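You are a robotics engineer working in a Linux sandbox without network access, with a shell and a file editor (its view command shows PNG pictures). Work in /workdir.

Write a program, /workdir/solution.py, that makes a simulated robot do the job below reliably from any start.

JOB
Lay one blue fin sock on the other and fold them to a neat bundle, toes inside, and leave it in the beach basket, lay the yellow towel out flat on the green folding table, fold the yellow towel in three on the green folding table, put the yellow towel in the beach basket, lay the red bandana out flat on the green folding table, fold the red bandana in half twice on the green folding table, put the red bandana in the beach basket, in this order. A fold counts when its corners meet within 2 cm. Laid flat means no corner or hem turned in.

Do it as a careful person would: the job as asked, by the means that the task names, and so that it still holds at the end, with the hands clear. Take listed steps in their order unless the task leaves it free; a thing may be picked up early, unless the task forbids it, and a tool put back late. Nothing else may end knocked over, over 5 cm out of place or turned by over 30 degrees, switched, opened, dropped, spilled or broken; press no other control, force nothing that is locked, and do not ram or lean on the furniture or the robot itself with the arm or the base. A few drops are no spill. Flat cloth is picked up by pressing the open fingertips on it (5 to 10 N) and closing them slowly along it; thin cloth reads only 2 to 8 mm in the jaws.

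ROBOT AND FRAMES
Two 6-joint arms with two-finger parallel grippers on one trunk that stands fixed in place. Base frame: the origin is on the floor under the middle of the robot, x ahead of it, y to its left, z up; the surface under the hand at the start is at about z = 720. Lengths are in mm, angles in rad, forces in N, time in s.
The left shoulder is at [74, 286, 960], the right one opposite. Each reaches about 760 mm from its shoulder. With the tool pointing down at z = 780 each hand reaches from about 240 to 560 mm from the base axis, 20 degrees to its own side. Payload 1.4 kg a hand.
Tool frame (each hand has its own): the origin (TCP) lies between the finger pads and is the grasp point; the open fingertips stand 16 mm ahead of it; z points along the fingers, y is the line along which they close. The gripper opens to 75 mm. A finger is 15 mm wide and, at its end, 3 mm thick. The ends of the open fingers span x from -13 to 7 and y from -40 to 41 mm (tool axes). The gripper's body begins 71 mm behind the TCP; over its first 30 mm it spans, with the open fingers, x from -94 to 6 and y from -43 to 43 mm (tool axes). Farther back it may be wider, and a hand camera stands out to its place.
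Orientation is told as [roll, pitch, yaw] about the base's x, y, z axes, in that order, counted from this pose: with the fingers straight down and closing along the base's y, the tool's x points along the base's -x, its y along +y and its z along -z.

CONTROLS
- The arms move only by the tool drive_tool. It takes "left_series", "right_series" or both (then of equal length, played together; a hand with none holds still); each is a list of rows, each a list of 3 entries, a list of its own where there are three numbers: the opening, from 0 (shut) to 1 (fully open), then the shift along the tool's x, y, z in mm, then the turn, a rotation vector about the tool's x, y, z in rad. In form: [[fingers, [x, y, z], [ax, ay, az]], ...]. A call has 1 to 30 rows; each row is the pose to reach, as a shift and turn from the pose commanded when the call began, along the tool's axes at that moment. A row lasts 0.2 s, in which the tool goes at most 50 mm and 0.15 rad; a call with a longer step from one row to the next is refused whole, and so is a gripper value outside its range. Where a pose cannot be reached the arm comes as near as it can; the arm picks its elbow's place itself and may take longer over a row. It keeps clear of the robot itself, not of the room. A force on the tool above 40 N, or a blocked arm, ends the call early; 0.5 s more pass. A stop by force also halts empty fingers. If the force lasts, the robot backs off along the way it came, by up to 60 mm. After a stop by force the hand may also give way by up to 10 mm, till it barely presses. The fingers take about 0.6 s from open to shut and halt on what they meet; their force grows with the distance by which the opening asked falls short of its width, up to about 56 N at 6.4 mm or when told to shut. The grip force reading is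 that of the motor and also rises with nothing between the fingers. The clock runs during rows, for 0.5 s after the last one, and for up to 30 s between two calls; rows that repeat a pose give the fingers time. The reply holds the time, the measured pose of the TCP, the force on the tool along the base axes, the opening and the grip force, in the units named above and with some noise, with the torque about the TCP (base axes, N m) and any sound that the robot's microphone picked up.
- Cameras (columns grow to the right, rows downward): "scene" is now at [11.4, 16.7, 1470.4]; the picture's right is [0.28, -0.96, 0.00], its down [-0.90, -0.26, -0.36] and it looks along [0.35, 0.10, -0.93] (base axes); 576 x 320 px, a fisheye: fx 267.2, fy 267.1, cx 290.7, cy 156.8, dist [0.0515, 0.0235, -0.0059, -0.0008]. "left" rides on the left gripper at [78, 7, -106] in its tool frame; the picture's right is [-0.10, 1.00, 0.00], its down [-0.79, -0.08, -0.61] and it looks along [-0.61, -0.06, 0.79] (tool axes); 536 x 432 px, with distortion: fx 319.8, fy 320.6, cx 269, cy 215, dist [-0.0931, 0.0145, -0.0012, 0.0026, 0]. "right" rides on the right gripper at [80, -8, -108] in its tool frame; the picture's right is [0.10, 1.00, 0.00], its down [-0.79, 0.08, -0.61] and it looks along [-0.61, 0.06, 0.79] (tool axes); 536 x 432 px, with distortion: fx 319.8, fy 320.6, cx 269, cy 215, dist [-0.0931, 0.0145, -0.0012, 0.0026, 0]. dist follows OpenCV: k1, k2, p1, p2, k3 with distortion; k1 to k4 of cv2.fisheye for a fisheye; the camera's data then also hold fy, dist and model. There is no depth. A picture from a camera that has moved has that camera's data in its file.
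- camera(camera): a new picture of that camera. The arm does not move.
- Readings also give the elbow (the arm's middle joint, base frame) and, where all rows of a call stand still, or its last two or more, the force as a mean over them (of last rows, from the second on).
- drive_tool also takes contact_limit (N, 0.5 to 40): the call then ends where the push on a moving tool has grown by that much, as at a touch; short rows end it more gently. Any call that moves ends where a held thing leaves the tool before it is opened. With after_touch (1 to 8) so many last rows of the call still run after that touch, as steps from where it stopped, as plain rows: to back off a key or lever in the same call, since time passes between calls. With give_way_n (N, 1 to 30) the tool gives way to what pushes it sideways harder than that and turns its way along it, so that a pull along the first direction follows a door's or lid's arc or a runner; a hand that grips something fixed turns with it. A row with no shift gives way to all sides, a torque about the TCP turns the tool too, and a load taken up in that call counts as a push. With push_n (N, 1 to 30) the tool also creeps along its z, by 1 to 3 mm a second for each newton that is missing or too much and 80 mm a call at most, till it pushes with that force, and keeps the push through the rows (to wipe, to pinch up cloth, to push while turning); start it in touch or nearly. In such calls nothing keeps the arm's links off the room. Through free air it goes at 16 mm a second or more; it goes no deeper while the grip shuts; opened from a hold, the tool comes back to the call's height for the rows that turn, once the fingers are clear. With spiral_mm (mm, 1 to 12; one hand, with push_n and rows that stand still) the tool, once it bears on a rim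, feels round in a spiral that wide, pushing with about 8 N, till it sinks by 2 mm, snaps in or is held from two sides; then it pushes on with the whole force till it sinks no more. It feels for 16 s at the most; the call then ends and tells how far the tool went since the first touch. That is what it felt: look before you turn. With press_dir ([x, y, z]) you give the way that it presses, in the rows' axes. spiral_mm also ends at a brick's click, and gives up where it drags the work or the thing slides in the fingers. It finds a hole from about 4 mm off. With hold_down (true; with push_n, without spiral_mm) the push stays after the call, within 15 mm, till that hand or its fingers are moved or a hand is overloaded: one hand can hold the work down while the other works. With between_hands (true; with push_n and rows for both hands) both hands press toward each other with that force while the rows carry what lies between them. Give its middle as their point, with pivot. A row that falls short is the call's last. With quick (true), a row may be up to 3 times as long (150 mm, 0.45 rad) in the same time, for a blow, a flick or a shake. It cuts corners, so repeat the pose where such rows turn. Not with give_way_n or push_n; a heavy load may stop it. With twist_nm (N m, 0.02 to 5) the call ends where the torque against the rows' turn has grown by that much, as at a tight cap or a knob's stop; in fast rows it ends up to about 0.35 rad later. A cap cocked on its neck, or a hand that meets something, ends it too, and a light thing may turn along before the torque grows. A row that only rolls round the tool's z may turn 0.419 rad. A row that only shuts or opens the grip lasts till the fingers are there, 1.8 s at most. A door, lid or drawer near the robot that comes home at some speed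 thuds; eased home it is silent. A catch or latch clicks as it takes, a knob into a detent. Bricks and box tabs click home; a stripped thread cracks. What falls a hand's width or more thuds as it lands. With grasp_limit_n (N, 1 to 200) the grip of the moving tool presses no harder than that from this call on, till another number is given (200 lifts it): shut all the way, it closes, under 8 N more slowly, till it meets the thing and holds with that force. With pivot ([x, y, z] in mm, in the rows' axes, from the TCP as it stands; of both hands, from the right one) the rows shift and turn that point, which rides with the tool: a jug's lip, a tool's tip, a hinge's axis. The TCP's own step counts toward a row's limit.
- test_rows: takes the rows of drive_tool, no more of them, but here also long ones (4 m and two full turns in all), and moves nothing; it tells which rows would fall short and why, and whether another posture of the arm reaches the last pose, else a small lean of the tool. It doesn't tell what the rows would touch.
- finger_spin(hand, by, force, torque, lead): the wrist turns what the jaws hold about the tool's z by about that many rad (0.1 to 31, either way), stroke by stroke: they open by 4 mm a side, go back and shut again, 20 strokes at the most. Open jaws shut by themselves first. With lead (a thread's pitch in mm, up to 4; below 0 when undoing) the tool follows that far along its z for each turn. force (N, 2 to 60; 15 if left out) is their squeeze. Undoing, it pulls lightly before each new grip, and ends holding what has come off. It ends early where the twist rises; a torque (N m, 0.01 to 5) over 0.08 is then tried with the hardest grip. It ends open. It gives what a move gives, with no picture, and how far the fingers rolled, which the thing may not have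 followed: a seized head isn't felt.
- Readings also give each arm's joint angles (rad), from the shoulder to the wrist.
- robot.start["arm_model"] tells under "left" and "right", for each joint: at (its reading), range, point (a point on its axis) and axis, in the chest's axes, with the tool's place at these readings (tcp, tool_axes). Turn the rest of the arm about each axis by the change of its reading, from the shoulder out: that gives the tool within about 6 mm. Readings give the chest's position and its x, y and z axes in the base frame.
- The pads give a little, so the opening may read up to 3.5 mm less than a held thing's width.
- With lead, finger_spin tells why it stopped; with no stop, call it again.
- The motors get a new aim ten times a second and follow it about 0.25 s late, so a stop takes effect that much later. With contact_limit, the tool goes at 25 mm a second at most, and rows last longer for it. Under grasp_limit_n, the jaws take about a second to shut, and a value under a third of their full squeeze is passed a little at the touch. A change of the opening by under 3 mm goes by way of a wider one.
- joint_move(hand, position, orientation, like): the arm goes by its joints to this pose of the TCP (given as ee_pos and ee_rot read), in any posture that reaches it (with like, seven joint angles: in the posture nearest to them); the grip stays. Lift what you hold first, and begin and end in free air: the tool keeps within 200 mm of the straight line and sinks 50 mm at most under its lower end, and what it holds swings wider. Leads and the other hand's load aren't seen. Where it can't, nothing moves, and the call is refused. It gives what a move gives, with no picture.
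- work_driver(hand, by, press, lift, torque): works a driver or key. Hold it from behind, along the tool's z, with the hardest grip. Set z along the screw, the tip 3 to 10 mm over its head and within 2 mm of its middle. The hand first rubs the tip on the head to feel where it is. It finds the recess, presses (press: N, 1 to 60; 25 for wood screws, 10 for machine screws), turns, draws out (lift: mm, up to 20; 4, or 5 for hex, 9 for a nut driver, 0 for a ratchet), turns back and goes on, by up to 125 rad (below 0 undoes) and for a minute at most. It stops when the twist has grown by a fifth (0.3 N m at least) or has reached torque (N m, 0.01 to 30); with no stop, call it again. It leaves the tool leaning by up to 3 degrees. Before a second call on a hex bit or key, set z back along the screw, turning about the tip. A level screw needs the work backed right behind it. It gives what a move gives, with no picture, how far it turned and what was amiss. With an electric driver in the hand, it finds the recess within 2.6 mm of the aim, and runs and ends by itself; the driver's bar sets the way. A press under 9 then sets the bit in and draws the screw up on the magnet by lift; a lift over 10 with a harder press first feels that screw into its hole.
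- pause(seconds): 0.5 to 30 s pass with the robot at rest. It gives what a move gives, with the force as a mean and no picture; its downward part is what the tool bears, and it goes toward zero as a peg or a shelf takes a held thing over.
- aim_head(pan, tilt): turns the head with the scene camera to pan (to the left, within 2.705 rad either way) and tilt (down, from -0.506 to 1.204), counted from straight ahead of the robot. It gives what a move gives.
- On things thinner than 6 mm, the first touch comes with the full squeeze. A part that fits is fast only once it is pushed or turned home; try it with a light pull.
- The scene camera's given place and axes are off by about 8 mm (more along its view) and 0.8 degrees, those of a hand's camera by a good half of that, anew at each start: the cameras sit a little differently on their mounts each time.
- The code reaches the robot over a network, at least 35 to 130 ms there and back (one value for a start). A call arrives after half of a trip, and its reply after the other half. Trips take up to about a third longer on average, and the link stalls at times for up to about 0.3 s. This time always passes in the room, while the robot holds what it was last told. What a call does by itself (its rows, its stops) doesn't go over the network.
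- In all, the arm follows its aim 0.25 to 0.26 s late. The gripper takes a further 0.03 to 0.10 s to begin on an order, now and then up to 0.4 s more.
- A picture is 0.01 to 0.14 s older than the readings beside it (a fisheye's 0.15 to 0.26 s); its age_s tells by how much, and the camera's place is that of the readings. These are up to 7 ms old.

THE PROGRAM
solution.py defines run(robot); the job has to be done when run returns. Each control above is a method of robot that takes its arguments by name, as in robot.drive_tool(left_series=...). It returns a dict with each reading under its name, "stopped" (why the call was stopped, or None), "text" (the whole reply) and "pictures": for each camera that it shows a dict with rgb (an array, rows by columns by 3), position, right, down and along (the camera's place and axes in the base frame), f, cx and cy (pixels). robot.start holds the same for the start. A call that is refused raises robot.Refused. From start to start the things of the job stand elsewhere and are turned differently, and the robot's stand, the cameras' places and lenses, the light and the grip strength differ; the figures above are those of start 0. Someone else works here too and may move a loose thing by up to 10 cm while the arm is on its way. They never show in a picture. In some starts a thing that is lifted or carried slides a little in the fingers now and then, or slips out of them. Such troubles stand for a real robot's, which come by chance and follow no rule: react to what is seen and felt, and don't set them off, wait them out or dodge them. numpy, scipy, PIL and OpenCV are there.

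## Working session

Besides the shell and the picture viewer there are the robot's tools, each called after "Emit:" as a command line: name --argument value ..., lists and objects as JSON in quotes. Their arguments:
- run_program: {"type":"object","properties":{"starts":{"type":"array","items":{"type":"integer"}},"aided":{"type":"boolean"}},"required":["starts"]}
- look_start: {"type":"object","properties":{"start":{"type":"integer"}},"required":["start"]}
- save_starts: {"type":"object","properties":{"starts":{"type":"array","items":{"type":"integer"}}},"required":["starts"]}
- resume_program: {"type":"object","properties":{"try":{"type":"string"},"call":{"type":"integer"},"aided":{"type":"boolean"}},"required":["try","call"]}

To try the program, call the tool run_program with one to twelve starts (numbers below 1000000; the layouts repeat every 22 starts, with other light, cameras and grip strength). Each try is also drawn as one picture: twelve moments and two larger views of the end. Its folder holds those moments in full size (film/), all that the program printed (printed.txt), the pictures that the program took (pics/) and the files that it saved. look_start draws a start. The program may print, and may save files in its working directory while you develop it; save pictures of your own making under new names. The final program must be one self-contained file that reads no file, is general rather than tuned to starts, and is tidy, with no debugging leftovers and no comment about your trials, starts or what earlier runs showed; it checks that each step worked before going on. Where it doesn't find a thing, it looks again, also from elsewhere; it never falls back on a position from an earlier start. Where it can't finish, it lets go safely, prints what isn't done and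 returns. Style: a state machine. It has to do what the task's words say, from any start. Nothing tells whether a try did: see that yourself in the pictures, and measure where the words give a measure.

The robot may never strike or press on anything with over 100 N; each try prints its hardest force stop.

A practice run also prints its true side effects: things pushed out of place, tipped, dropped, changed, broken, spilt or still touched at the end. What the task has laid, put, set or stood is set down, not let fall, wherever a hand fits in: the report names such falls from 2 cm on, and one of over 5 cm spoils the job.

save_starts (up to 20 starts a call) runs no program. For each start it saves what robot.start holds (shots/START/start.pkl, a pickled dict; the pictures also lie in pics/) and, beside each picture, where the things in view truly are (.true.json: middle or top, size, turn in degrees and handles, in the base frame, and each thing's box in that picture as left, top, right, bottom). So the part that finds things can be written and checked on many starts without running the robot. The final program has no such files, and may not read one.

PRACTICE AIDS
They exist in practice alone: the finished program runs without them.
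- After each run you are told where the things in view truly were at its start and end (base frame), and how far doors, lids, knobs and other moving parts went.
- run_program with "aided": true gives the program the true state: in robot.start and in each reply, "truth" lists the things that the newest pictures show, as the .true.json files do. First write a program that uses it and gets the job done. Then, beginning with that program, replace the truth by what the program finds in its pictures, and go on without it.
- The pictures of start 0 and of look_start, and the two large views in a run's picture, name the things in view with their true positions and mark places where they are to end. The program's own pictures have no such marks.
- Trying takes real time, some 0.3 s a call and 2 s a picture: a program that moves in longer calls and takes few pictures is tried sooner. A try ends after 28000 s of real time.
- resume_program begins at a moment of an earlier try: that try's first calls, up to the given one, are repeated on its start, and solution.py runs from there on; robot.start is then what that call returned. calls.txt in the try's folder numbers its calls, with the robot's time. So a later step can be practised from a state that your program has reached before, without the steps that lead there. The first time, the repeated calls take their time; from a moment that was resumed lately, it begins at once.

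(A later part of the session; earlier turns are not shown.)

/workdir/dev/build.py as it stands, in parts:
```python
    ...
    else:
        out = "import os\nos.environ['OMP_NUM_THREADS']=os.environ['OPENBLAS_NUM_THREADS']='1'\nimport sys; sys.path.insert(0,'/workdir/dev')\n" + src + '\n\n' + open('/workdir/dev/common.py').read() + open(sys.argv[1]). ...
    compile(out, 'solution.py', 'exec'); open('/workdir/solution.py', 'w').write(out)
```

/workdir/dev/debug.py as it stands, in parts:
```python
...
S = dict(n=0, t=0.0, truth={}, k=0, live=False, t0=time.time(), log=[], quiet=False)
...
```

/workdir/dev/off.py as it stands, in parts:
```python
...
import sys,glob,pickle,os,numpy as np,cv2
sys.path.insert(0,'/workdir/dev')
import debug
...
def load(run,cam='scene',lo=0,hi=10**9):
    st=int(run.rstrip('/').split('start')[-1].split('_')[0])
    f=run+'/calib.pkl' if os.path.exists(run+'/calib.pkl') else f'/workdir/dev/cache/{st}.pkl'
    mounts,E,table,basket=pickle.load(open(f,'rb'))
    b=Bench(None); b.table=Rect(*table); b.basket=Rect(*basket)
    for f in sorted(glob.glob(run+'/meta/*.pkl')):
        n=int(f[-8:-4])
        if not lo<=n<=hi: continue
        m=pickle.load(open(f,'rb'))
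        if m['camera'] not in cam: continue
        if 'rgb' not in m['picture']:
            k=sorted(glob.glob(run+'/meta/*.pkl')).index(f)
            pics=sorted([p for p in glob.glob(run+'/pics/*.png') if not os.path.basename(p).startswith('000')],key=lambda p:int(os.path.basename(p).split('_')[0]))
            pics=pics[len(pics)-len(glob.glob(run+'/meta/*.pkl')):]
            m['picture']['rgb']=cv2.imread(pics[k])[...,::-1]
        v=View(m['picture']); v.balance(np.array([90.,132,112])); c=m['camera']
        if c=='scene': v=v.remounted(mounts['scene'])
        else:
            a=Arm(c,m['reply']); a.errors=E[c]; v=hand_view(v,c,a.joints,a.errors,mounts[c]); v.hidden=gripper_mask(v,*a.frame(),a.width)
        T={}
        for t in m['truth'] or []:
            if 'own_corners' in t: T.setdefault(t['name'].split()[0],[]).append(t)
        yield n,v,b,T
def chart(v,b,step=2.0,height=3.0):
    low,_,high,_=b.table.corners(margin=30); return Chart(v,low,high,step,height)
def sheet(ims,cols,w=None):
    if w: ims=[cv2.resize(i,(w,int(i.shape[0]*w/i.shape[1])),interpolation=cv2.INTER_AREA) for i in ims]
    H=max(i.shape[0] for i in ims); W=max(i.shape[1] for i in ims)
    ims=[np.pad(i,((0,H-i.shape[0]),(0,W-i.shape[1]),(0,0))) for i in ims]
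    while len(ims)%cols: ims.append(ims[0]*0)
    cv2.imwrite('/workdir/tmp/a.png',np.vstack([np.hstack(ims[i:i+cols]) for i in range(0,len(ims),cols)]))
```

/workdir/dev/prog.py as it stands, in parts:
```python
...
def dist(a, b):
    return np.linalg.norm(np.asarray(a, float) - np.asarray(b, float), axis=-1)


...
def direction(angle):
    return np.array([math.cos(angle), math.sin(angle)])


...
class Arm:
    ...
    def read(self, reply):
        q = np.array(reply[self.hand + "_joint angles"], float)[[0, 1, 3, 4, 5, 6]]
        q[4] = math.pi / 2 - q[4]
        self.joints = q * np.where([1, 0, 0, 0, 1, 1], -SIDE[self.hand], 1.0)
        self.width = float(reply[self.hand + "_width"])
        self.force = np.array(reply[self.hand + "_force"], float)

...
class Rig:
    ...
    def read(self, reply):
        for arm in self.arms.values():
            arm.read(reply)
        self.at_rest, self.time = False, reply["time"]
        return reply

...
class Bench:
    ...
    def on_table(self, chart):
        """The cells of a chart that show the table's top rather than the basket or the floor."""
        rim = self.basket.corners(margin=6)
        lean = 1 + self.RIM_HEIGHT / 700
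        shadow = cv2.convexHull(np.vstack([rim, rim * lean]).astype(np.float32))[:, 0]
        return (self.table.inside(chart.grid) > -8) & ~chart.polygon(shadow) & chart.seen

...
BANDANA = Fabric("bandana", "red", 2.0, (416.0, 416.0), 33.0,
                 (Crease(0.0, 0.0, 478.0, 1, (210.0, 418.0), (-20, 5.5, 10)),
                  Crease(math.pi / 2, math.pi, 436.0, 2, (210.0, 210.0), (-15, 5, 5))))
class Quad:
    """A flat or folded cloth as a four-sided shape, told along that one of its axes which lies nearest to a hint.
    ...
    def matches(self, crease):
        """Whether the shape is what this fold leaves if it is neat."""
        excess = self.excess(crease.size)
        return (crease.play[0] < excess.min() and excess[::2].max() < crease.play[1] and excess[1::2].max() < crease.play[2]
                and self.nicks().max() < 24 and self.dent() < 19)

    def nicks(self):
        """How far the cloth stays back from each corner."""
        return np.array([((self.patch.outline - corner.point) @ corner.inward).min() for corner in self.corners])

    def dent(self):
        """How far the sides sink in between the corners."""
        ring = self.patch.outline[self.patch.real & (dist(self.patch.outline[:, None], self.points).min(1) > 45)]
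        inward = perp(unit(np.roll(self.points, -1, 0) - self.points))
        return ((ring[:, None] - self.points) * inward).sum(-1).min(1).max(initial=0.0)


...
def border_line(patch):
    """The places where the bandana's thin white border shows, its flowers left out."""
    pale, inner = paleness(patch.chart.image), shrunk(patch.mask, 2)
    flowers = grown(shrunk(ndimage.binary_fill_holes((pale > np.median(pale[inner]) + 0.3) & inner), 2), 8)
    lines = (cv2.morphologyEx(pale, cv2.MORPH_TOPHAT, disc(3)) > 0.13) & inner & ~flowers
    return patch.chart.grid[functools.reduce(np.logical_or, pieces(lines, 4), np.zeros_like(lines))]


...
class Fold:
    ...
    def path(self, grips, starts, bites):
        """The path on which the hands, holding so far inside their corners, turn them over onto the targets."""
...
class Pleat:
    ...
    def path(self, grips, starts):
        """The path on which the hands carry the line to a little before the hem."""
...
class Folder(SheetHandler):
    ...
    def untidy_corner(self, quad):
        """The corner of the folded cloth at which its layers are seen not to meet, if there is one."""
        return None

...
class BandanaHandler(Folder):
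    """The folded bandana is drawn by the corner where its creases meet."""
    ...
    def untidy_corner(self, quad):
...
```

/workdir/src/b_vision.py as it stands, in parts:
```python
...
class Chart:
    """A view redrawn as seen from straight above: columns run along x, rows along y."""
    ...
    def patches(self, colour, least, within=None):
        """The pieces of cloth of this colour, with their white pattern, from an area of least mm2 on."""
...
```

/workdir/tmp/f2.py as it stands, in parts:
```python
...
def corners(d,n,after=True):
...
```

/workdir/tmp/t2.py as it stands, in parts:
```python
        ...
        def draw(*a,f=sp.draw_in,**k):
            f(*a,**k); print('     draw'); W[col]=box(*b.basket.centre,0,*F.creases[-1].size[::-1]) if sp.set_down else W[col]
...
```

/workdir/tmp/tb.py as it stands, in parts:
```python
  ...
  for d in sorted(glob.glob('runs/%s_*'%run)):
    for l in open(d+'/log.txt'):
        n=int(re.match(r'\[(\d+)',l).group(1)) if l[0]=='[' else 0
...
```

View /workdir/tmp/a.png

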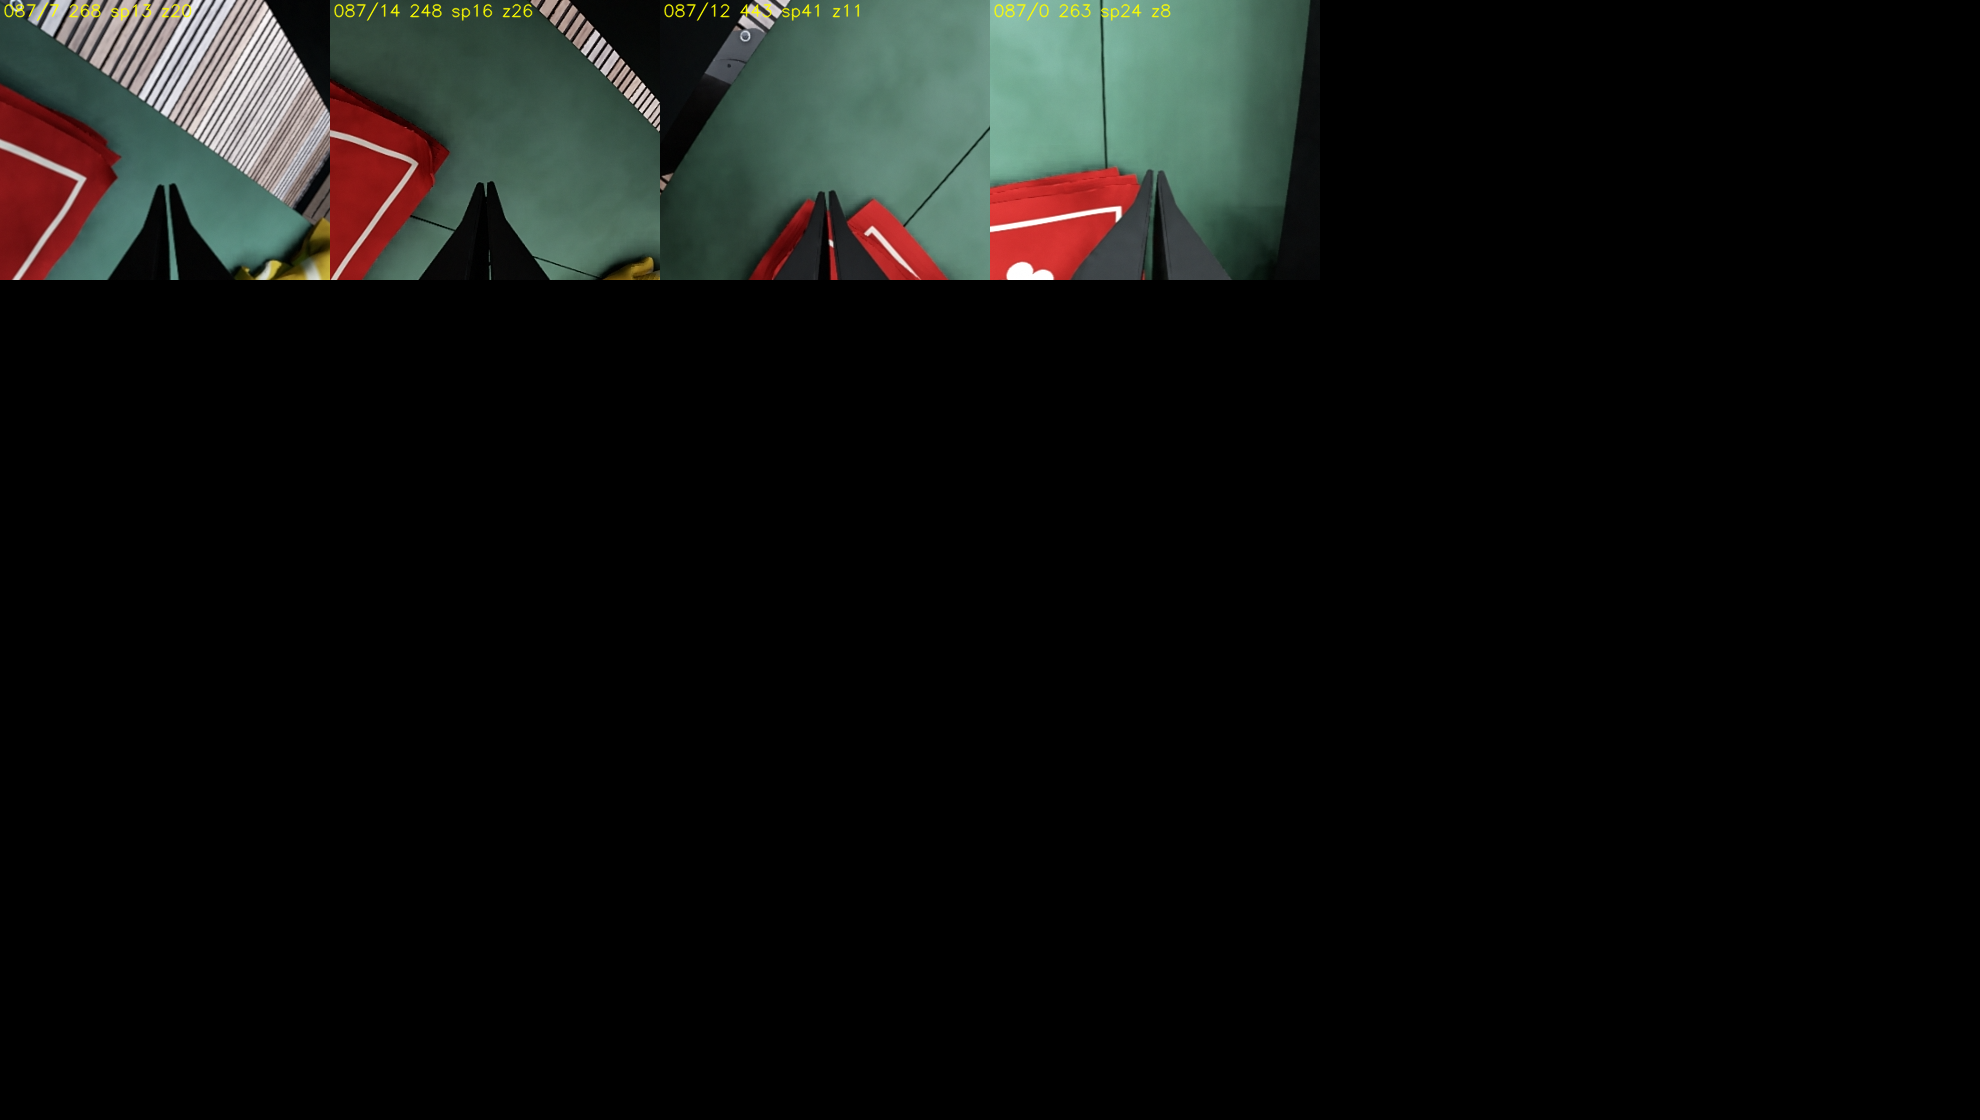

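```bash
cd /workdir && cat > tmp/g1.py <<'E'
import sys; sys.path.insert(0,'/workdir/dev')
import os; os.environ['OMP_NUM_THREADS']='1'
from off import *
import re
debug.S['quiet']=True
out=[]
for d in sorted(glob.glob('/workdir/runs/08[3-9]_*')+glob.glob('/workdir/runs/091_*')):
    L=open(d+'/log.txt').read().split('\n')
    for l in L:
        m=re.match(r'\[(\d+) \d+s\] QUAD ([01]) .*?\] \S+ \[(.*?)\]',l)
        if not m: continue
        s=np.array(m[3].split(),float); n=int(m[1])
        kind=2 if m[2]=='1' and abs(s-210).max()<22 else 1 if m[2]=='0' and abs(s-[210,412,210,412]).max()<25 else 0
        if not kind: continue
        try: r=list(load(d,'scene',n-12,n))
        except Exception as e: continue
        if not r: continue
        n,v,b,T=r[-1]; c=chart(v,b); p=c.patches('red',3000,b.on_table(c))[0]
        c1=Chart(v,p.centre-260,p.centre+260,2.0,3.0)
        out.append((d[14:].replace('_start','/'),n,kind,c1,np.array(T['red'][0]['own_corners']),b.basket_hand,v))
pickle.dump(out,open('/workdir/tmp/g1.pkl','wb')); print([sum(o[2]==k for o in out) for k in(1,2)])
E
time python3 tmp/g1.py; cat > tmp/g2.py <<'E'
import sys; sys.path.insert(0,'/workdir/dev')
from off import *
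debug.S['quiet']=True
out=[o for o in pickle.load(open('/workdir/tmp/g1.pkl','rb')) if o[2]==2]; R=[]
for name,n,k,c,C,bh,v in out:
    p=c.patches('red',3000,c.seen)[0]; q=Quad(p,direction(math.pi),43)
    if not q.matches(BANDANA.creases[1]): continue
    sp=dist(C[:,None,:2],C[:,:2]).max(); corner=min(q.corners,key=lambda k:dist(k.point,C[:,:2].mean(0)))
    m=corner.point+50*corner.inward; z=Chart(v,m-65,m+65,0.5,3.0); im=debug.draw(z,[q.points],[None,None,C],size=260,text='%s %d sp%d'%(name,n,sp)); R.append((sp,im))
R.sort(key=lambda r:r[0]); print(len(R)); sheet([r[1] for r in R],8,245)
E
python3 tmp/g2.py
```

```text
[65, 52]
31
real	0m9.519s
user	0m6.668s
sys	0m2.498s
```

View /workdir/tmp/a.png

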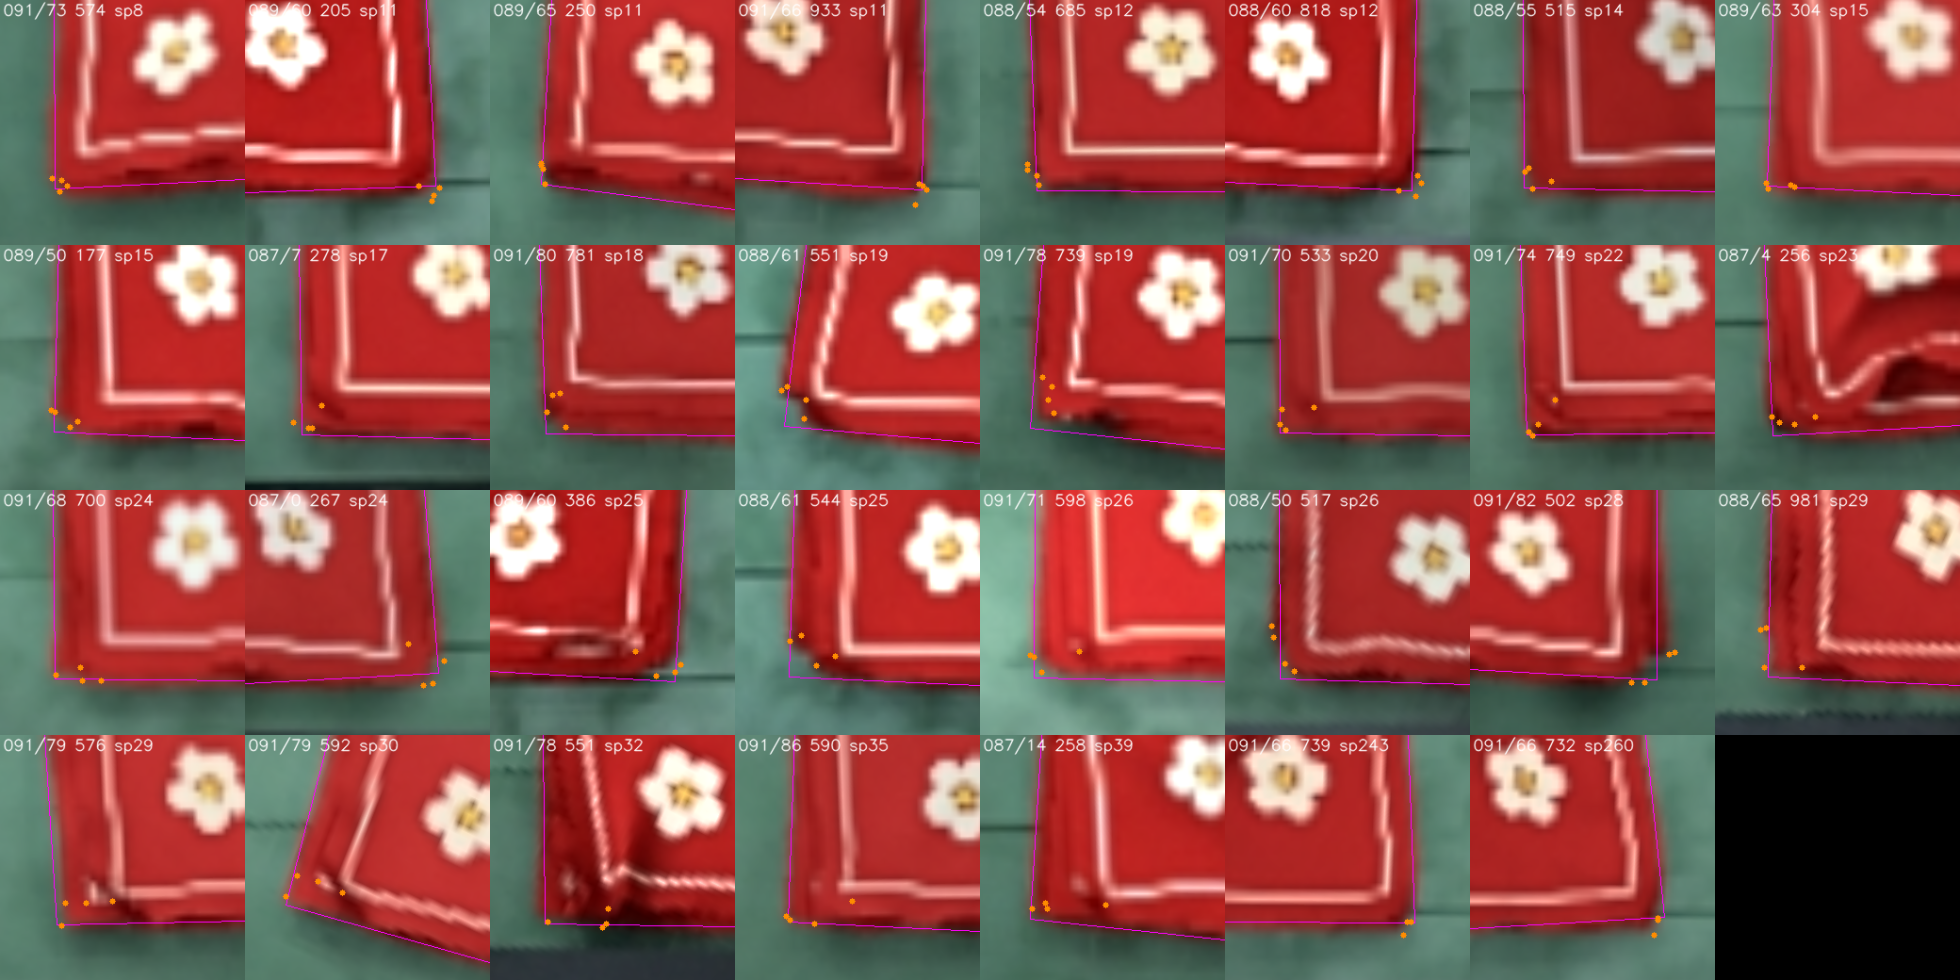

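```bash
cd /workdir && cat > tmp/g3.py <<'E'
import sys; sys.path.insert(0,'/workdir/dev')
from off import *
debug.S['quiet']=True
out=pickle.load(open('/workdir/tmp/g1.pkl','rb')); R=[]
def margins(border,corner,way):
    sides=sorted(corner.sides,key=lambda s:abs(s@way)); o=(border-corner.point)@np.transpose(sides); r=[]
    for depth,along in (o.T,o.T[::-1]):
        k=(depth<along-4)&(along<62); r.append(np.median(depth[k]) if k.sum()>5 else 99)
    return r
for name,n,k,c,C,bh,v in out:
    if k!=2: continue
    p=c.patches('red',3000,c.seen)[0]; q=Quad(p,direction(math.pi),43)
    sp=dist(C[:,None,:2],C[:,:2]).max(); i=np.argmin(dist(q.points,np.median(C[:,:2],0))); corner=q.corners[i]
    b=border_line(p); h=BandanaHandler.__new__(BandanaHandler); h.border_play=17.5
    R.append((sp,'%-8s %4d sp%3d 3d%3d m%d u%d'%(name,n,sp,dist(C[:,None],C).max(),q.matches(BANDANA.creases[1]),h.untidy_corner(q) is None),np.round(margins(b,corner,q.way),1),round(q.nicks()[i]),q.sides.round(),q.nicks().max().round(),round(q.dent())))
for r in sorted(R,key=lambda r:r[0]): print(*r[1:])
E
python3 tmp/g3.py; python3 tmp/f2.py 1 087 088 089 091 > tmp/f21.txt; python3 - <<'E'
import re,numpy as np
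for runs in (('087','088'),('089',),('091',),('089','091')):
  D=[(np.array(eval(m[1])),np.array(eval(m[2]))) for l in open('/workdir/tmp/f21.txt') if l[:3] in runs for m in [re.search(r'\| lo (\[\[.*?\]\]) up (\[\[.*?\]\])',l)]]
  D=[d for d in D if abs(d[1]).max()<60]; print(runs,len(D),'mean up-lo',np.mean([u.mean(0)-l.mean(0) for l,u in D],0).round(1),np.std([u.mean(0)-l.mean(0) for l,u in D],0).round(1))
  for a in (0,-3):
    r=[]
    for b in (0,-3,-6,-9,-12):
        S=np.array([np.linalg.norm((C:=np.vstack([l,u+[a,b]]))[:,None]-C,axis=-1).max() for l,u in D]); r.append('%d:%d/%.1f'%(b,(S<=20).sum(),S.mean()))
    print('  ',a,r)
E
```

```text
091/73    574 sp  8 3d  9 m1 u0 [14.2 24.2] 1 [214. 203. 207. 205.] 3.0 2
091/73    581 sp 10 3d 10 m0 u1 [15.6 26.8] 2 [216. 204. 208. 201.] 3.0 2
089/60    205 sp 11 3d 19 m1 u1 [20.1 17.2] 2 [205. 204. 207. 206.] 2.0 0
089/65    250 sp 11 3d 16 m1 u1 [17.8 20.8] 4 [208. 204. 214. 207.] 6.0 1
091/66    933 sp 11 3d 13 m1 u1 [15.3 22.4] 2 [204. 200. 208. 204.] 3.0 0
088/54    685 sp 12 3d 12 m1 u1 [18.1 20.1] 4 [212. 201. 210. 204.] 4.0 1
088/60    818 sp 12 3d 14 m1 u1 [14.8 14.6] 3 [209. 202. 209. 205.] 5.0 0
088/55    515 sp 14 3d 15 m1 u1 [25.7 16.5] 3 [209. 202. 204. 206.] 3.0 1
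089/63    304 sp 15 3d 19 m1 u1 [25.8 18. ] 0 [210. 209. 209. 209.] 0.0 0
089/50    177 sp 15 3d 15 m1 u1 [27.1 20.3] 6 [210. 206. 205. 204.] 6.0 0
088/62    918 sp 15 3d 19 m0 u1 [24.2 19.1] 3 [213. 209. 217. 207.] 8.0 0
087/7     278 sp 17 3d 23 m1 u1 [22.4 22.8] 3 [206. 206. 207. 205.] 3.0 0
091/80    781 sp 18 3d 19 m1 u1 [16.1 26.2] 8 [213. 201. 211. 206.] 8.0 1
088/61    551 sp 19 3d 26 m1 u1 [16.6 17.7] 12 [209. 204. 207. 205.] 12.0 1
091/78    739 sp 19 3d 21 m1 u1 [20.7 23.7] 9 [214. 203. 213. 204.] 9.0 2
089/61    208 sp 20 3d 25 m0 u1 [26.8 23.2] 8 [217. 207. 209. 202.] 8.0 0
091/70    533 sp 20 3d 26 m1 u1 [24.3 20. ] 1 [211. 202. 207. 205.] 2.0 0
088/63    911 sp 20 3d 20 m0 u0 [24.4 26.5] 5 [218. 204. 210. 207.] 5.0 0
091/74    749 sp 22 3d 28 m1 u1 [21.3 24.4] 3 [210. 203. 207. 206.] 3.0 0
087/4     256 sp 23 3d 27 m1 u0 [24.1 24.7] 5 [214. 205. 210. 208.] 5.0 0
091/68    700 sp 24 3d 24 m1 u1 [26.2 20.2] 0 [206. 208. 206. 206.] 1.0 1
091/73    998 sp 24 3d 25 m0 u1 [15.8 24.1] 4 [219. 200. 214. 207.] 4.0 0
087/0     267 sp 24 3d 24 m1 u1 [23.  15.4] 4 [210. 202. 209. 204.] 4.0 0
089/60    386 sp 25 3d 34 m1 u1 [24.  16.5] 10 [210. 206. 215. 207.] 10.0 0
088/57    758 sp 25 3d 25 m0 u1 [16.3 18.9] 4 [221. 201. 214. 203.] 4.0 1
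088/61    544 sp 25 3d 34 m1 u0 [29.2 15.9] 11 [207. 209. 209. 205.] 11.0 0
088/62    492 sp 25 3d 25 m0 u0 [14.3 28.2] 3 [216. 200. 212. 204.] 4.0 0
091/71    598 sp 26 3d 29 m1 u1 [33.6 23.8] 6 [214. 208. 210. 210.] 7.0 0
088/50    517 sp 26 3d 27 m1 u1 [16.6 18.2] 7 [204. 203. 205. 202.] 7.0 0
091/69    768 sp 27 3d 29 m0 u1 [28.3 17.3] 15 [217. 213. 216. 210.] 15.0 0
091/82    502 sp 28 3d 30 m1 u1 [23.8 15.9] 9 [208. 208. 210. 204.] 9.0 0
088/62    777 sp 29 3d 29 m0 u0 [25.1 16. ] 9 [218. 205. 208. 206.] 9.0 0
088/65    981 sp 29 3d 32 m1 u1 [28.4 18. ] 4 [210. 204. 211. 204.] 4.0 0
091/79    576 sp 29 3d 35 m1 u0 [31.5 16.3] 5 [210. 203. 209. 207.] 5.0 0
091/79    592 sp 30 3d 36 m1 u0 [28.5 16.9] -1 [212. 202. 209. 206.] 4.0 1
089/62    390 sp 32 3d 35 m0 u0 [24.7 29.1] 15 [217. 208. 215. 207.] 15.0 0
091/78    568 sp 32 3d 38 m0 u0 [99 99] 47 [216. 202. 207. 203.] 47.0 46
091/78    551 sp 32 3d 38 m1 u0 [28.2 24.2] 2 [206. 205. 208. 200.] 3.0 0
089/54    180 sp 34 3d 34 m0 u0 [12.9 14.6] 13 [222. 202. 212. 206.] 13.0 0
088/57    936 sp 34 3d 35 m0 u1 [28.5 20.7] 10 [219. 213. 216. 203.] 10.0 0
091/86    590 sp 35 3d 36 m1 u1 [30.4 20.3] 2 [211. 213. 208. 208.] 2.0 0
088/57    602 sp 36 3d 39 m0 u1 [27.3 16.6] 11 [219. 210. 216. 204.] 11.0 3
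089/54    355 sp 38 3d 42 m0 u0 [21.2 20.2] 0 [209. 218. 202. 211.] 4.0 3
089/55    204 sp 38 3d 41 m0 u0 [36.7 19.3] 8 [221. 217. 214. 213.] 8.0 1
087/14    258 sp 39 3d 43 m1 u0 [33.8 19. ] 4 [206. 202. 206. 204.] 5.0 1
087/12    453 sp 39 3d 39 m0 u0 [18.4 14.9] 18 [220. 219. 212. 212.] 18.0 0
088/45    965 sp 61 3d 61 m0 u0 [44.2 24.1] 15 [227. 221. 221. 213.] 15.0 1
091/80    446 sp180 3d180 m0 u0 [13.8 12.4] 2 [219. 202. 211. 205.] 7.0 1
087/20    411 sp241 3d241 m0 u0 [24.8 13.2] 9 [220. 208. 214. 204.] 9.0 0
091/66    739 sp243 3d244 m1 u0 [14.7 13.9] 4 [199. 209. 210. 208.] 4.0 0
091/66    747 sp254 3d254 m0 u0 [14.9 14.5] 3 [204. 204. 219. 198.] 3.0 0
091/66    732 sp260 3d260 m1 u0 [14.7 15.2] 4 [206. 204. 210. 203.] 4.0 1
('087', '088') 19 mean up-lo [12.6  9.7] [10.9  7.3]
   0 ['0:5/27.0', '-3:5/25.6', '-6:7/25.0', '-9:6/24.8', '-12:5/25.4']
   -3 ['0:6/25.5', '-3:6/23.9', '-6:8/23.3', '-9:7/23.1', '-12:6/23.7']
('089',) 9 mean up-lo [ 6.4 13.2] [8.5 6.8]
   0 ['0:4/23.3', '-3:5/21.5', '-6:6/20.0', '-9:6/18.8', '-12:6/18.4']
   -3 ['0:4/22.7', '-3:5/20.8', '-6:5/19.1', '-9:6/17.8', '-12:6/17.4']
('091',) 14 mean up-lo [3.4 9.2] [6.7 7.6]
   0 ['0:4/23.7', '-3:5/22.6', '-6:5/22.1', '-9:5/22.0', '-12:7/21.9']
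   -3 ['0:4/23.6', '-3:5/22.4', '-6:5/21.7', '-9:7/21.4', '-12:7/21.2']
('089', '091') 23 mean up-lo [ 4.6 10.8] [7.6 7.5]
   0 ['0:8/23.5', '-3:10/22.1', '-6:11/21.3', '-9:11/20.7', '-12:13/20.5']
   -3 ['0:8/23.2', '-3:10/21.8', '-6:10/20.7', '-9:13/20.0', '-12:13/19.7']
```

```bash
cd /workdir && wc -l src/*.py && cat src/k_fold.py
```

```text
   251 src/a_geometry.py
   248 src/b_vision.py
   257 src/c_rig.py
    98 src/d_calib.py
   245 src/e_plan.py
   406 src/f_bench.py
   179 src/g_cloth.py
    65 src/h_socks.py
   517 src/i_spread.py
   157 src/j_socks.py
   338 src/k_fold.py
    73 src/l_job.py
  2834 total
# ---------------------------------------------------------------- folding towel and bandana

# The way of a hand through a fold: share of the stroke, of the arc's height, of the hand's turn and of its extra tilt.
FLIP = ((0.04, 0.17, 0.0, 0.3), (0.14, 0.57, 0.05, 0.8), (0.3, 1.0, 0.3, 1.0), (0.45, 1.0, 0.55, 1.0),
        (0.6, 1.0, 0.8, 1.0), (0.8, 0.62, 1.0, 0.7), (0.93, 0.2, 1.0, 0.3), (1.0, 0.0, 1.0, 0.0))
FLIP_TILT = 0.5
# A fold in half goes higher, so that the upper layer is not dragged over the lower one.
HIGH_FLIP = ((0.04, 0.12, 0.0, 0.3), (0.14, 0.38, 0.05, 0.8), (0.3, 0.73, 0.3, 1.0), (0.48, 1.0, 0.6, 1.0),
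             (0.68, 0.97, 0.88, 0.88), (0.875, 0.5, 1.0, 0.47), (0.96, 0.19, 1.0, 0.17), (1.0, 0.0, 1.0, 0.0))
# The way of a hand that draws a folded cloth up to the basket and across it: aside from its middle, height and lean.
DRAW_UP = ((-275, 22, 0.0), (-212, 97, 0.4))
DRAW_IN = ((-120, 97, 0.4), (40, 85, 0.4), (133, 62, 0.4), (121, 46, 0.2), (107, 22, 0.0))


class Fold:
    """A fold in half: a cloth's two back corners are turned over onto the two front ones."""

    # How far the hands aim beyond and outside the front corners, with one layer and with two, which unfurl further.
    OVERRUNS = (4.0, 3.5), (-7.0, 1.0)

    def __init__(self, quad, level):
        self.level, self.targets, self.front = level, {}, quad.corners[1:3]
        self.layered = level > BANDANA.thickness
        for held, other in (quad.corners[:2], quad.corners[:1:-1]):
            along, back = sorted(other.sides, key=lambda side: abs(side @ quad.way))
            self.targets[held] = other.point, along, -back

    def path(self, grips, starts, bites):
        """The path on which the hands, holding so far inside their corners, turn them over onto the targets."""
        steps, (beyond, outside) = [{} for _ in HIGH_FLIP], self.OVERRUNS[self.layered]
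        for hand, grip in grips.items():
            start, (point, along, way) = starts[hand], self.targets[grip.spot]
            across, back = sorted(grip.spot.sides, key=lambda side: side @ way)
            end = point + (bites[hand] @ across - outside) * along - (bites[hand] @ back - beyond) * way
            turn = wrap(heading(way) + heading(back) - heading(grip.spot.inward) - heading(grip.spot.closing(start)))
            for wishes, (gone, up, swung, nod) in zip(steps, HIGH_FLIP):
                yaw = start[YAW] + swung * turn
                wishes[hand] = (start[:2] + gone * (end - start[:2]) + 8 * math.sin(math.pi * swung) * along,
                                max(self.level + 7 + 143 * up, (1 - 2 * gone) * (start[Z] - TABLE_Z)), yaw,
                                (start[TILT] + 0.4 * nod) * direction(yaw))
        return clear_path(steps, starts), steps

    def plan(self):
        """The least strained grips, each hand leaning toward the other, and their strain; no grips if none will do."""
        pairs, best = [], (math.inf, None)
        for spots in itertools.permutations(self.targets):
            pairs += itertools.product(*([Grip(hand, spot, pose, cost - 0.5 * abs(pose[TILT]) + abs(pose[TILT] - FLIP_TILT))
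                                          for cost, pose in spot.options(hand, (FLIP_TILT,))
                                          if direction(pose[YAW]) @ self.targets[spot][1] > 0]
                                         for hand, spot in zip(HANDS, spots)))
        for pair in sorted(pairs, key=lambda pair: pair[0].cost + pair[1].cost)[:5]:
            grips = dict(zip(HANDS, pair))
            try:
                path, steps = self.path(grips, {hand: grip.pose for hand, grip in grips.items()},
                                        {hand: grip.spot.depth * grip.spot.inward for hand, grip in grips.items()})
            except Setback:
                continue
            strain = max(max(abs(pose[YAW] - wishes[hand][2]), 0.6 * dist(lean_of(pose), wishes[hand][3]))
                         for hand in HANDS for pose, wishes in zip(path[hand], steps))
            if strain < best[0] - 0.1 and balls_gap(pair[0].balls, pair[1].balls).min() > ARMS_APART:
                best = strain, grips
        return best

    def make(self, handler, grips):
        rig = handler.rig
        bites = handler.take(grips, 1.0, self.layered, dip=0.0 if self.layered else -0.025)
        rig.move(self.path(grips, {hand: rig.pose(hand) for hand in HANDS}, bites)[0], 130, 0.8)
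        note("arrived", [(rig.arms[h].width, (rig.arms[h].tip() - rig.pose(h)[:3]).round(), rig.pose(h)[3:6]) for h in HANDS], level=2)  # dbg
        handler.check_held(HANDS)
        shots(rig)  # dbg
        handler.bench.smooth_out({hand: unit(self.targets[grip.spot][2] - self.targets[grip.spot][1]) for hand, grip in grips.items()})
        shots(rig); note("FOLDED", true_local("red", self.front[0].point, self.targets[grips["left"].spot][2]))  # dbg
        for corner in self.front:
            handler.flatten(corner, 2 * self.level)
            shots(rig, [min(HANDS, key=lambda h: dist(rig.pose(h)[:2], corner.point))])  # dbg


class Pleat:
    """A fold in three: the cloth is lifted a third of the way from its back hem, and that line is laid on the front hem."""

    RIDGE = 8.0

    def __init__(self, quad, level):
        self.level, self.way, self.targets = 3 * level, quad.way, {}
        for back, front in (quad.corners[:2], quad.corners[:1:-1]):
            across = min(back.sides, key=lambda side: abs(side @ quad.way))
            self.targets[Flank(back.point + 0.34 * (front.point - back.point), quad.way, across)] = front

    def landing(self, spot, corner):
        return corner.point + (spot.INSET - 5) * spot.across - self.RIDGE * self.way

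    def path(self, grips, starts):
        """The path on which the hands carry the line to a little before the hem."""
        steps = [{} for _ in FLIP]
        for hand, grip in grips.items():
            start, end = starts[hand], self.landing(grip.spot, self.targets[grip.spot]) - 15 * self.way
            for wishes, (gone, up, swung, _) in zip(steps, FLIP):
                yaw = start[YAW] + swung * wrap(heading(grip.spot.across) - start[YAW])
                wishes[hand] = (start[:2] + gone * (end - start[:2]), self.level + 8 + 98 * up, yaw, FLIP_TILT * direction(yaw))
        return clear_path(steps, starts)

    def plan(self):
        """The least strained grips and their strain; no grips if none will do."""
        grips, strain = {}, 0.0
        for hand, (spot, corner) in zip(HANDS, sorted(self.targets.items(), key=lambda target: -target[0].point[1])):
            yaw = heading(spot.across)
            poses = [pose for _, pose in spot.options(hand, (FLIP_TILT,)) if abs(wrap(pose[YAW] - yaw)) < 1]
            end = poise(hand, self.landing(spot, corner), self.level, yaw, FLIP_TILT * spot.across)
            if not poses or end is None:
                return math.inf, None
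            grips[hand] = Grip(hand, spot, poses[0], 0.0)
            strain = max(strain, abs(wrap(poses[0][YAW] - yaw)), 2 * dist(lean_of(end), FLIP_TILT * spot.across))
        return strain, grips

    def make(self, handler, grips):
        rig = handler.rig
        handler.take(grips, 1.0, squeeze=GENTLE_SQUEEZE)
        rig.move(self.path(grips, {hand: rig.pose(hand) for hand in HANDS}), 130, 0.8)
        ends = {}
        for hand, grip in grips.items():
            pose, corner = rig.pose(hand), handler.closer(hand, self.targets[grip.spot])
            place = self.landing(grip.spot, corner) + pose[:2] - rig.arms[hand].tip()[:2]
            ends[hand] = place, self.level, pose[YAW], lean_of(pose)
        handler.both([ends], speed=80)
        handler.check_held(HANDS)
        shots(rig)  # dbg
        handler.bench.smooth_out({hand: self.way for hand in HANDS}, sweep=15)


class Folder(SheetHandler):
    """Folds the towel or the bandana and puts it away."""

    def __init__(self, bench, fabric, manner, lane, lining):
        """The manner is Fold or Pleat. The cloth is drawn into the basket so far ahead of its middle, onto a lining so thick."""
        super().__init__(bench, fabric)
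        self.manner, self.lane, self.lining = manner, lane, lining
        self.just_tried, self.carried_off, self.set_down = False, False, False

    def lead(self, quad):
        """The spot by which the folded cloth is drawn."""
        raise NotImplementedError

    def take_lead(self, grip):
        """Pinches that spot, and tells whether all layers are held."""
        raise NotImplementedError

    def untidy_corner(self, quad):
        """The corner of the folded cloth at which its layers are seen not to meet, if there is one."""
        return None

    def came_undone(self, patch):
        """Whether the cloth in the basket has lost its folded shape."""
        return not 0.7 < patch.area / math.prod(self.fabric.creases[-1].size) < 1.45

    def tidy(self, corner, level):
        """Strokes along one of a corner's sides toward it; tells whether there was a side left to try."""
        for index, side in enumerate(sorted(corner.sides, key=lambda side: abs(side[0]))):
            if index not in self.stroked:
                self.stroked.add(index)
                ends = [corner.point + 30 * corner.inward - run * side for run in (25, 10, 0)]
                rests = [corner.point + depth * corner.inward + (185 - 0.7 * depth) * side for depth in (50, 110, 170, 230)]
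                if self.stroke(ends, -side, rests, level):
                    return True
        return False

    def size_before(self, index):
        """The cloth's size along and across the way of this fold, before it is made."""
        return (self.fabric.creases[index - 1].size if index else self.fabric.sides)[::-1]

    def fold(self, index):
        """Slides the cloth to where the hands can make this fold, makes it, or finds it made."""
        crease, sheet, bench = self.fabric.creases[index], self.look(), self.bench
        patch, way = sheet.patch, turned(self.way, -SIDE[bench.basket_hand] * crease.turn)
        level = crease.layers * self.fabric.thickness + crease.layers - 1
        quads = [Quad(patch, hint, self.fabric.bite + 5 * crease.layers) for hint in (way, perp(way))]
        quad = quads[0]; note("QUAD", index, patch.centre.round(), heading(quad.way), quad.sides.round(), quad.nicks().round(), quad.dent(), true_local(self.fabric.colour, quad.points[1], quad.way))  # dbg
        if quads[0].matches(crease):
            corner = self.untidy_corner(quads[0]) if crease is self.fabric.creases[-1] else None
            if corner is None:
                self.way, self.slides, self.just_tried = quads[0].way, 0, False
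                return DONE
            if self.tidy(corner, 2 * level):
                return AGAIN
        quad = next((quad for quad in quads if abs(quad.excess(self.size_before(index))).max() < 28), None)
        turn = quad and wrap(crease.toward - heading(quad.way))
        if quad is None or index == 0 and abs(turn) < 0.3 and max(np.subtract(sheet.flaws(), (WARP_LEEWAY, self.leeway))) > 2:
            self.remember([], diagonal=False)
            self.just_tried = False
            return UNDONE
        fold = self.manner(quad, level)
        goal = np.array([min(crease.x, 465) if abs(turn) > 0.6 else crease.x, bench.midway(quad.sides[1] / 2 + 33)])
        strain, grips = fold.plan() if abs(turn) < 0.3 and not self.just_tried else (math.inf, None)
        self.just_tried = strain < (1.0 if abs(turn) < 0.1 and dist(goal, patch.centre) < 25 else 0.6)
        if self.just_tried:
            note("fold", index, strain)  # dbg
            fold.make(self, grips)
            self.way, self.stroked = turned(quad.way, SIDE[bench.basket_hand] * crease.turn), set()
        else:
            self.slide(patch, goal + 10 * unit(goal - patch.centre), turn)
        return AGAIN

    def fetch_back(self, patch):
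        """Takes the cloth out of the basket and lays it on the table."""
        bench = self.bench
        inner = patch.chart.grid[patch.chart.depth(patch.mask) > 25]
        grip = one_hand_grip(Bulk(inner[np.argmax(bench.basket.inside(inner))], (1, 0), math.pi, gap=50.0), [bench.basket_hand])
        if grip is None:
            raise Setback(f"the {self.fabric.name} lies out of reach")
        self.shift_heap(grip, np.array([520.0, bench.middle]), np.array([380.0, bench.middle]), self.lining + 12)

    def stow(self):
        """Lays the folded cloth in the basket, or finds it lying there; takes it out again if it fell in or came undone."""
        bench, size = self.bench, self.fabric.creases[-1].size
        patches = bench.look_into_basket(self.fabric.colour, self.lane) if self.carried_off else []
        share = (bench.basket.inside(patches[0].cells()) > -15).mean() if patches else 0.0
        if patches: show("in" + self.fabric.name, patches[0].chart, [bench.basket.corners(), patches[0].outline], [], self.fabric.colour); note("IN", share, patches[0].area / math.prod(size), Quad(patches[0], direction(0)).sides.round(), true_local(self.fabric.colour, bench.basket.centre, bench.basket.axes[0]))  # dbg
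        if self.set_down and share > 0.85 and not self.came_undone(patches[0]):
            return DONE
        if share > 0.5:
            self.fetch_back(patches[0])
        self.carried_off = self.set_down = False
        quad = Quad(self.look().patch, self.way, 45.0)
        if abs(quad.excess(size)).max() > 35:
            self.remember([], diagonal=False)
            return UNDONE
        note("READY", quad.patch.centre, heading(quad.way), quad.sides.round(), true_local(self.fabric.colour, quad.points[1], quad.way))  # dbg
        if not self.line_up(quad.patch, self.lead(quad)):
            self.draw_in(self.lead(quad))
        return AGAIN

    def line_up(self, patch, lead):
        """Slides the cloth before its lane, with the lead toward the basket; tells whether that was needed and possible."""
        bench = self.bench
        entry, bearing = bench.by_basket(self.lane, -100), heading(-lead.inward)
        goal = np.array([np.clip(entry[0], bench.near + self.fabric.creases[-1].size[0] - 55, 520), bench.midway(215)])
        turn = wrap(heading(entry - goal) - bearing)
        if abs(turn) < 0.22 and abs(wrap(heading(entry - patch.centre) - heading(entry - goal))) < 0.15 or self.slides > (abs(turn) > 0.4):
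            return False
        self.slides += 1
        if not self.plan_slide(patch, self.course(patch, (goal + patch.centre) / 2, 0.55 * OVERTURN * turn))[1]:
            return False
        self.slide(patch, goal + 15 * unit(goal - patch.centre), turn)
        return True

    def draw_in(self, lead):
        """Pinches the lead and draws the cloth over the rim, since it would fall open if it hung."""
        bench, rig, hand = self.bench, self.rig, self.bench.basket_hand
        square = wrap(bench.basket.angle - SIDE[hand] * math.pi / 2 - heading(lead.inward))
        end_bearing = outward(hand, bench.by_basket(self.lane, DRAW_IN[-1][0])) - square
        if not self.take_lead(self.handiest([Grip(hand, lead, pose, cost + max(0.0, abs(pose[YAW] - end_bearing) - 1.5))
                                             for cost, pose in lead.options(hand)])):
            return
        held = rig.pose(hand)
        self.carried_off = True

        def poses(marks, lining=0.0):
            return [bench.over_rim(hand, poise(hand, bench.by_basket(self.lane, aside - lining), min(height + lining, 97),
                                               held[YAW] + square, (0.0, SIDE[hand] * lean))) for aside, height, lean in marks]

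        start = (held[:2] - bench.basket.centre) @ bench.basket.axes[1] * SIDE[hand]
        approach = [mark for mark in DRAW_UP if mark[0] > start + 30]
        rig.move({hand: [altered(held, height=max(held[Z] - TABLE_Z, 22 if approach else 80))] + poses(approach)}, speed=100)
        self.check_held([hand])
        bench.track_basket()
        note("stow", square, held[:4], [p[[0, 1, 2, 3]].round(1) for p in poses(DRAW_IN)[-3:]], lean_of(poses(DRAW_IN)[-1]))  # dbg
        rig.move({hand: poses(DRAW_IN, self.lining)}, speed=100)
        self.check_held([hand])
        shots(rig, [hand]); note("DRAWN", true_local(self.fabric.colour, bench.basket.centre, bench.basket.axes[0]))  # dbg
        across = perp(direction(rig.pose(hand)[YAW]))
        bench.smooth_out({hand: across * np.sign(across[1] * SIDE[hand])}, sweep=0)
        self.set_down = True


class TowelHandler(Folder):
    """The folded towel is drawn by the middle of one end."""

    # What the jaws read at most unless they have bunched the layers up.
    BUNCHED = 11.9

    def __init__(self, bench):
        super().__init__(bench, TOWEL, Pleat, -75.0, 0.0)
        self.regrips = 0

    def lead(self, quad):
        first, second = min(quad.points.reshape(2, 2, 2), key=lambda end: dist(end.mean(0), self.bench.basket.centre))
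        return Spot((first + second) / 2, perp(second - first), 45.0, 0.1, gap=60.0 + 4 * self.regrips)

    def take_lead(self, grip):
        rig, hand = self.rig, grip.hand
        self.take({hand: grip}, 1.0, dip=(0.16, 0.2, 0.24, 0.12)[self.regrips])
        held = rig.pose(hand)
        rig.move({hand: altered(held, held[:2] + 10 * grip.spot.inward, HOVER)}, speed=110)
        chart = self.bench.close_look(hand, grip.spot.point)
        line = rig.arms[hand].tip()[:2] - 44 * grip.spot.inward + np.outer(range(-50, 51), perp(grip.spot.inward))
        bared = chart.at(chart.mask("green"), line)
        note("LAYERS", rig.arms[hand].width, bared.mean(), [p.round() for p in own("yellow") - rig.arms[hand].tip() if dist(p, 0) < 200])  # dbg
        if bared.mean() > 0.15 and (rig.arms[hand].width < self.BUNCHED or self.regrips >= 2) or self.regrips == 3:
            self.regrips = 0
            return True
        self.regrips += 1
        rig.move({hand: held}, speed=110)
        self.bench.smooth_out({hand: -grip.spot.inward}, sweep=30)
        return False

    def came_undone(self, patch):
        """A lowest layer that the rim has turned back sticks out at the near side."""
        basket = self.bench.basket
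        ahead, aside = ((patch.outline - basket.centre) @ basket.axes.T).T
        side = patch.real & (ahead < self.lane) & (abs(aside) < 90) & (patch.normals @ basket.axes[0] < -0.3)
        bulge = np.ptp(ahead[side] - np.polyfit(aside[side], ahead[side], 1)[0] * aside[side]) if side.sum() > 20 else 0.0
        note("BULGE", bulge, side.sum())  # dbg
        return bulge > 18 or super().came_undone(patch)


class BandanaHandler(Folder):
    """The folded bandana is drawn by the corner where its creases meet."""

    def __init__(self, bench):
        super().__init__(bench, BANDANA, Fold, -40.0, 15.0)
        self.border_play = 17.5

    def untidy_corner(self, quad):
        border = border_line(quad.patch)
        corner = min(quad.corners, key=lambda corner: dist(border, corner.point).sum())
        depth, along = np.sort((border - corner.point) @ corner.sides.T).T
        near = depth[along < 70]
        note("BORDER", len(near), np.percentile(near, [5, 50, 95]) if len(near) else 0, (depth > 50).sum())  # dbg
        if len(near) > 40 and np.ptp(np.percentile(near, [5, 95])) < self.border_play and (depth > 50).sum() < 30:
            return None
        self.border_play += 0.5
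        return corner

    def lead(self, quad):
        return quad.corners[0 if self.bench.basket_hand == "left" else 3]

    def take_lead(self, grip):
        self.take({grip.hand: grip}, 0.5, dip=0.04)
        return True
```

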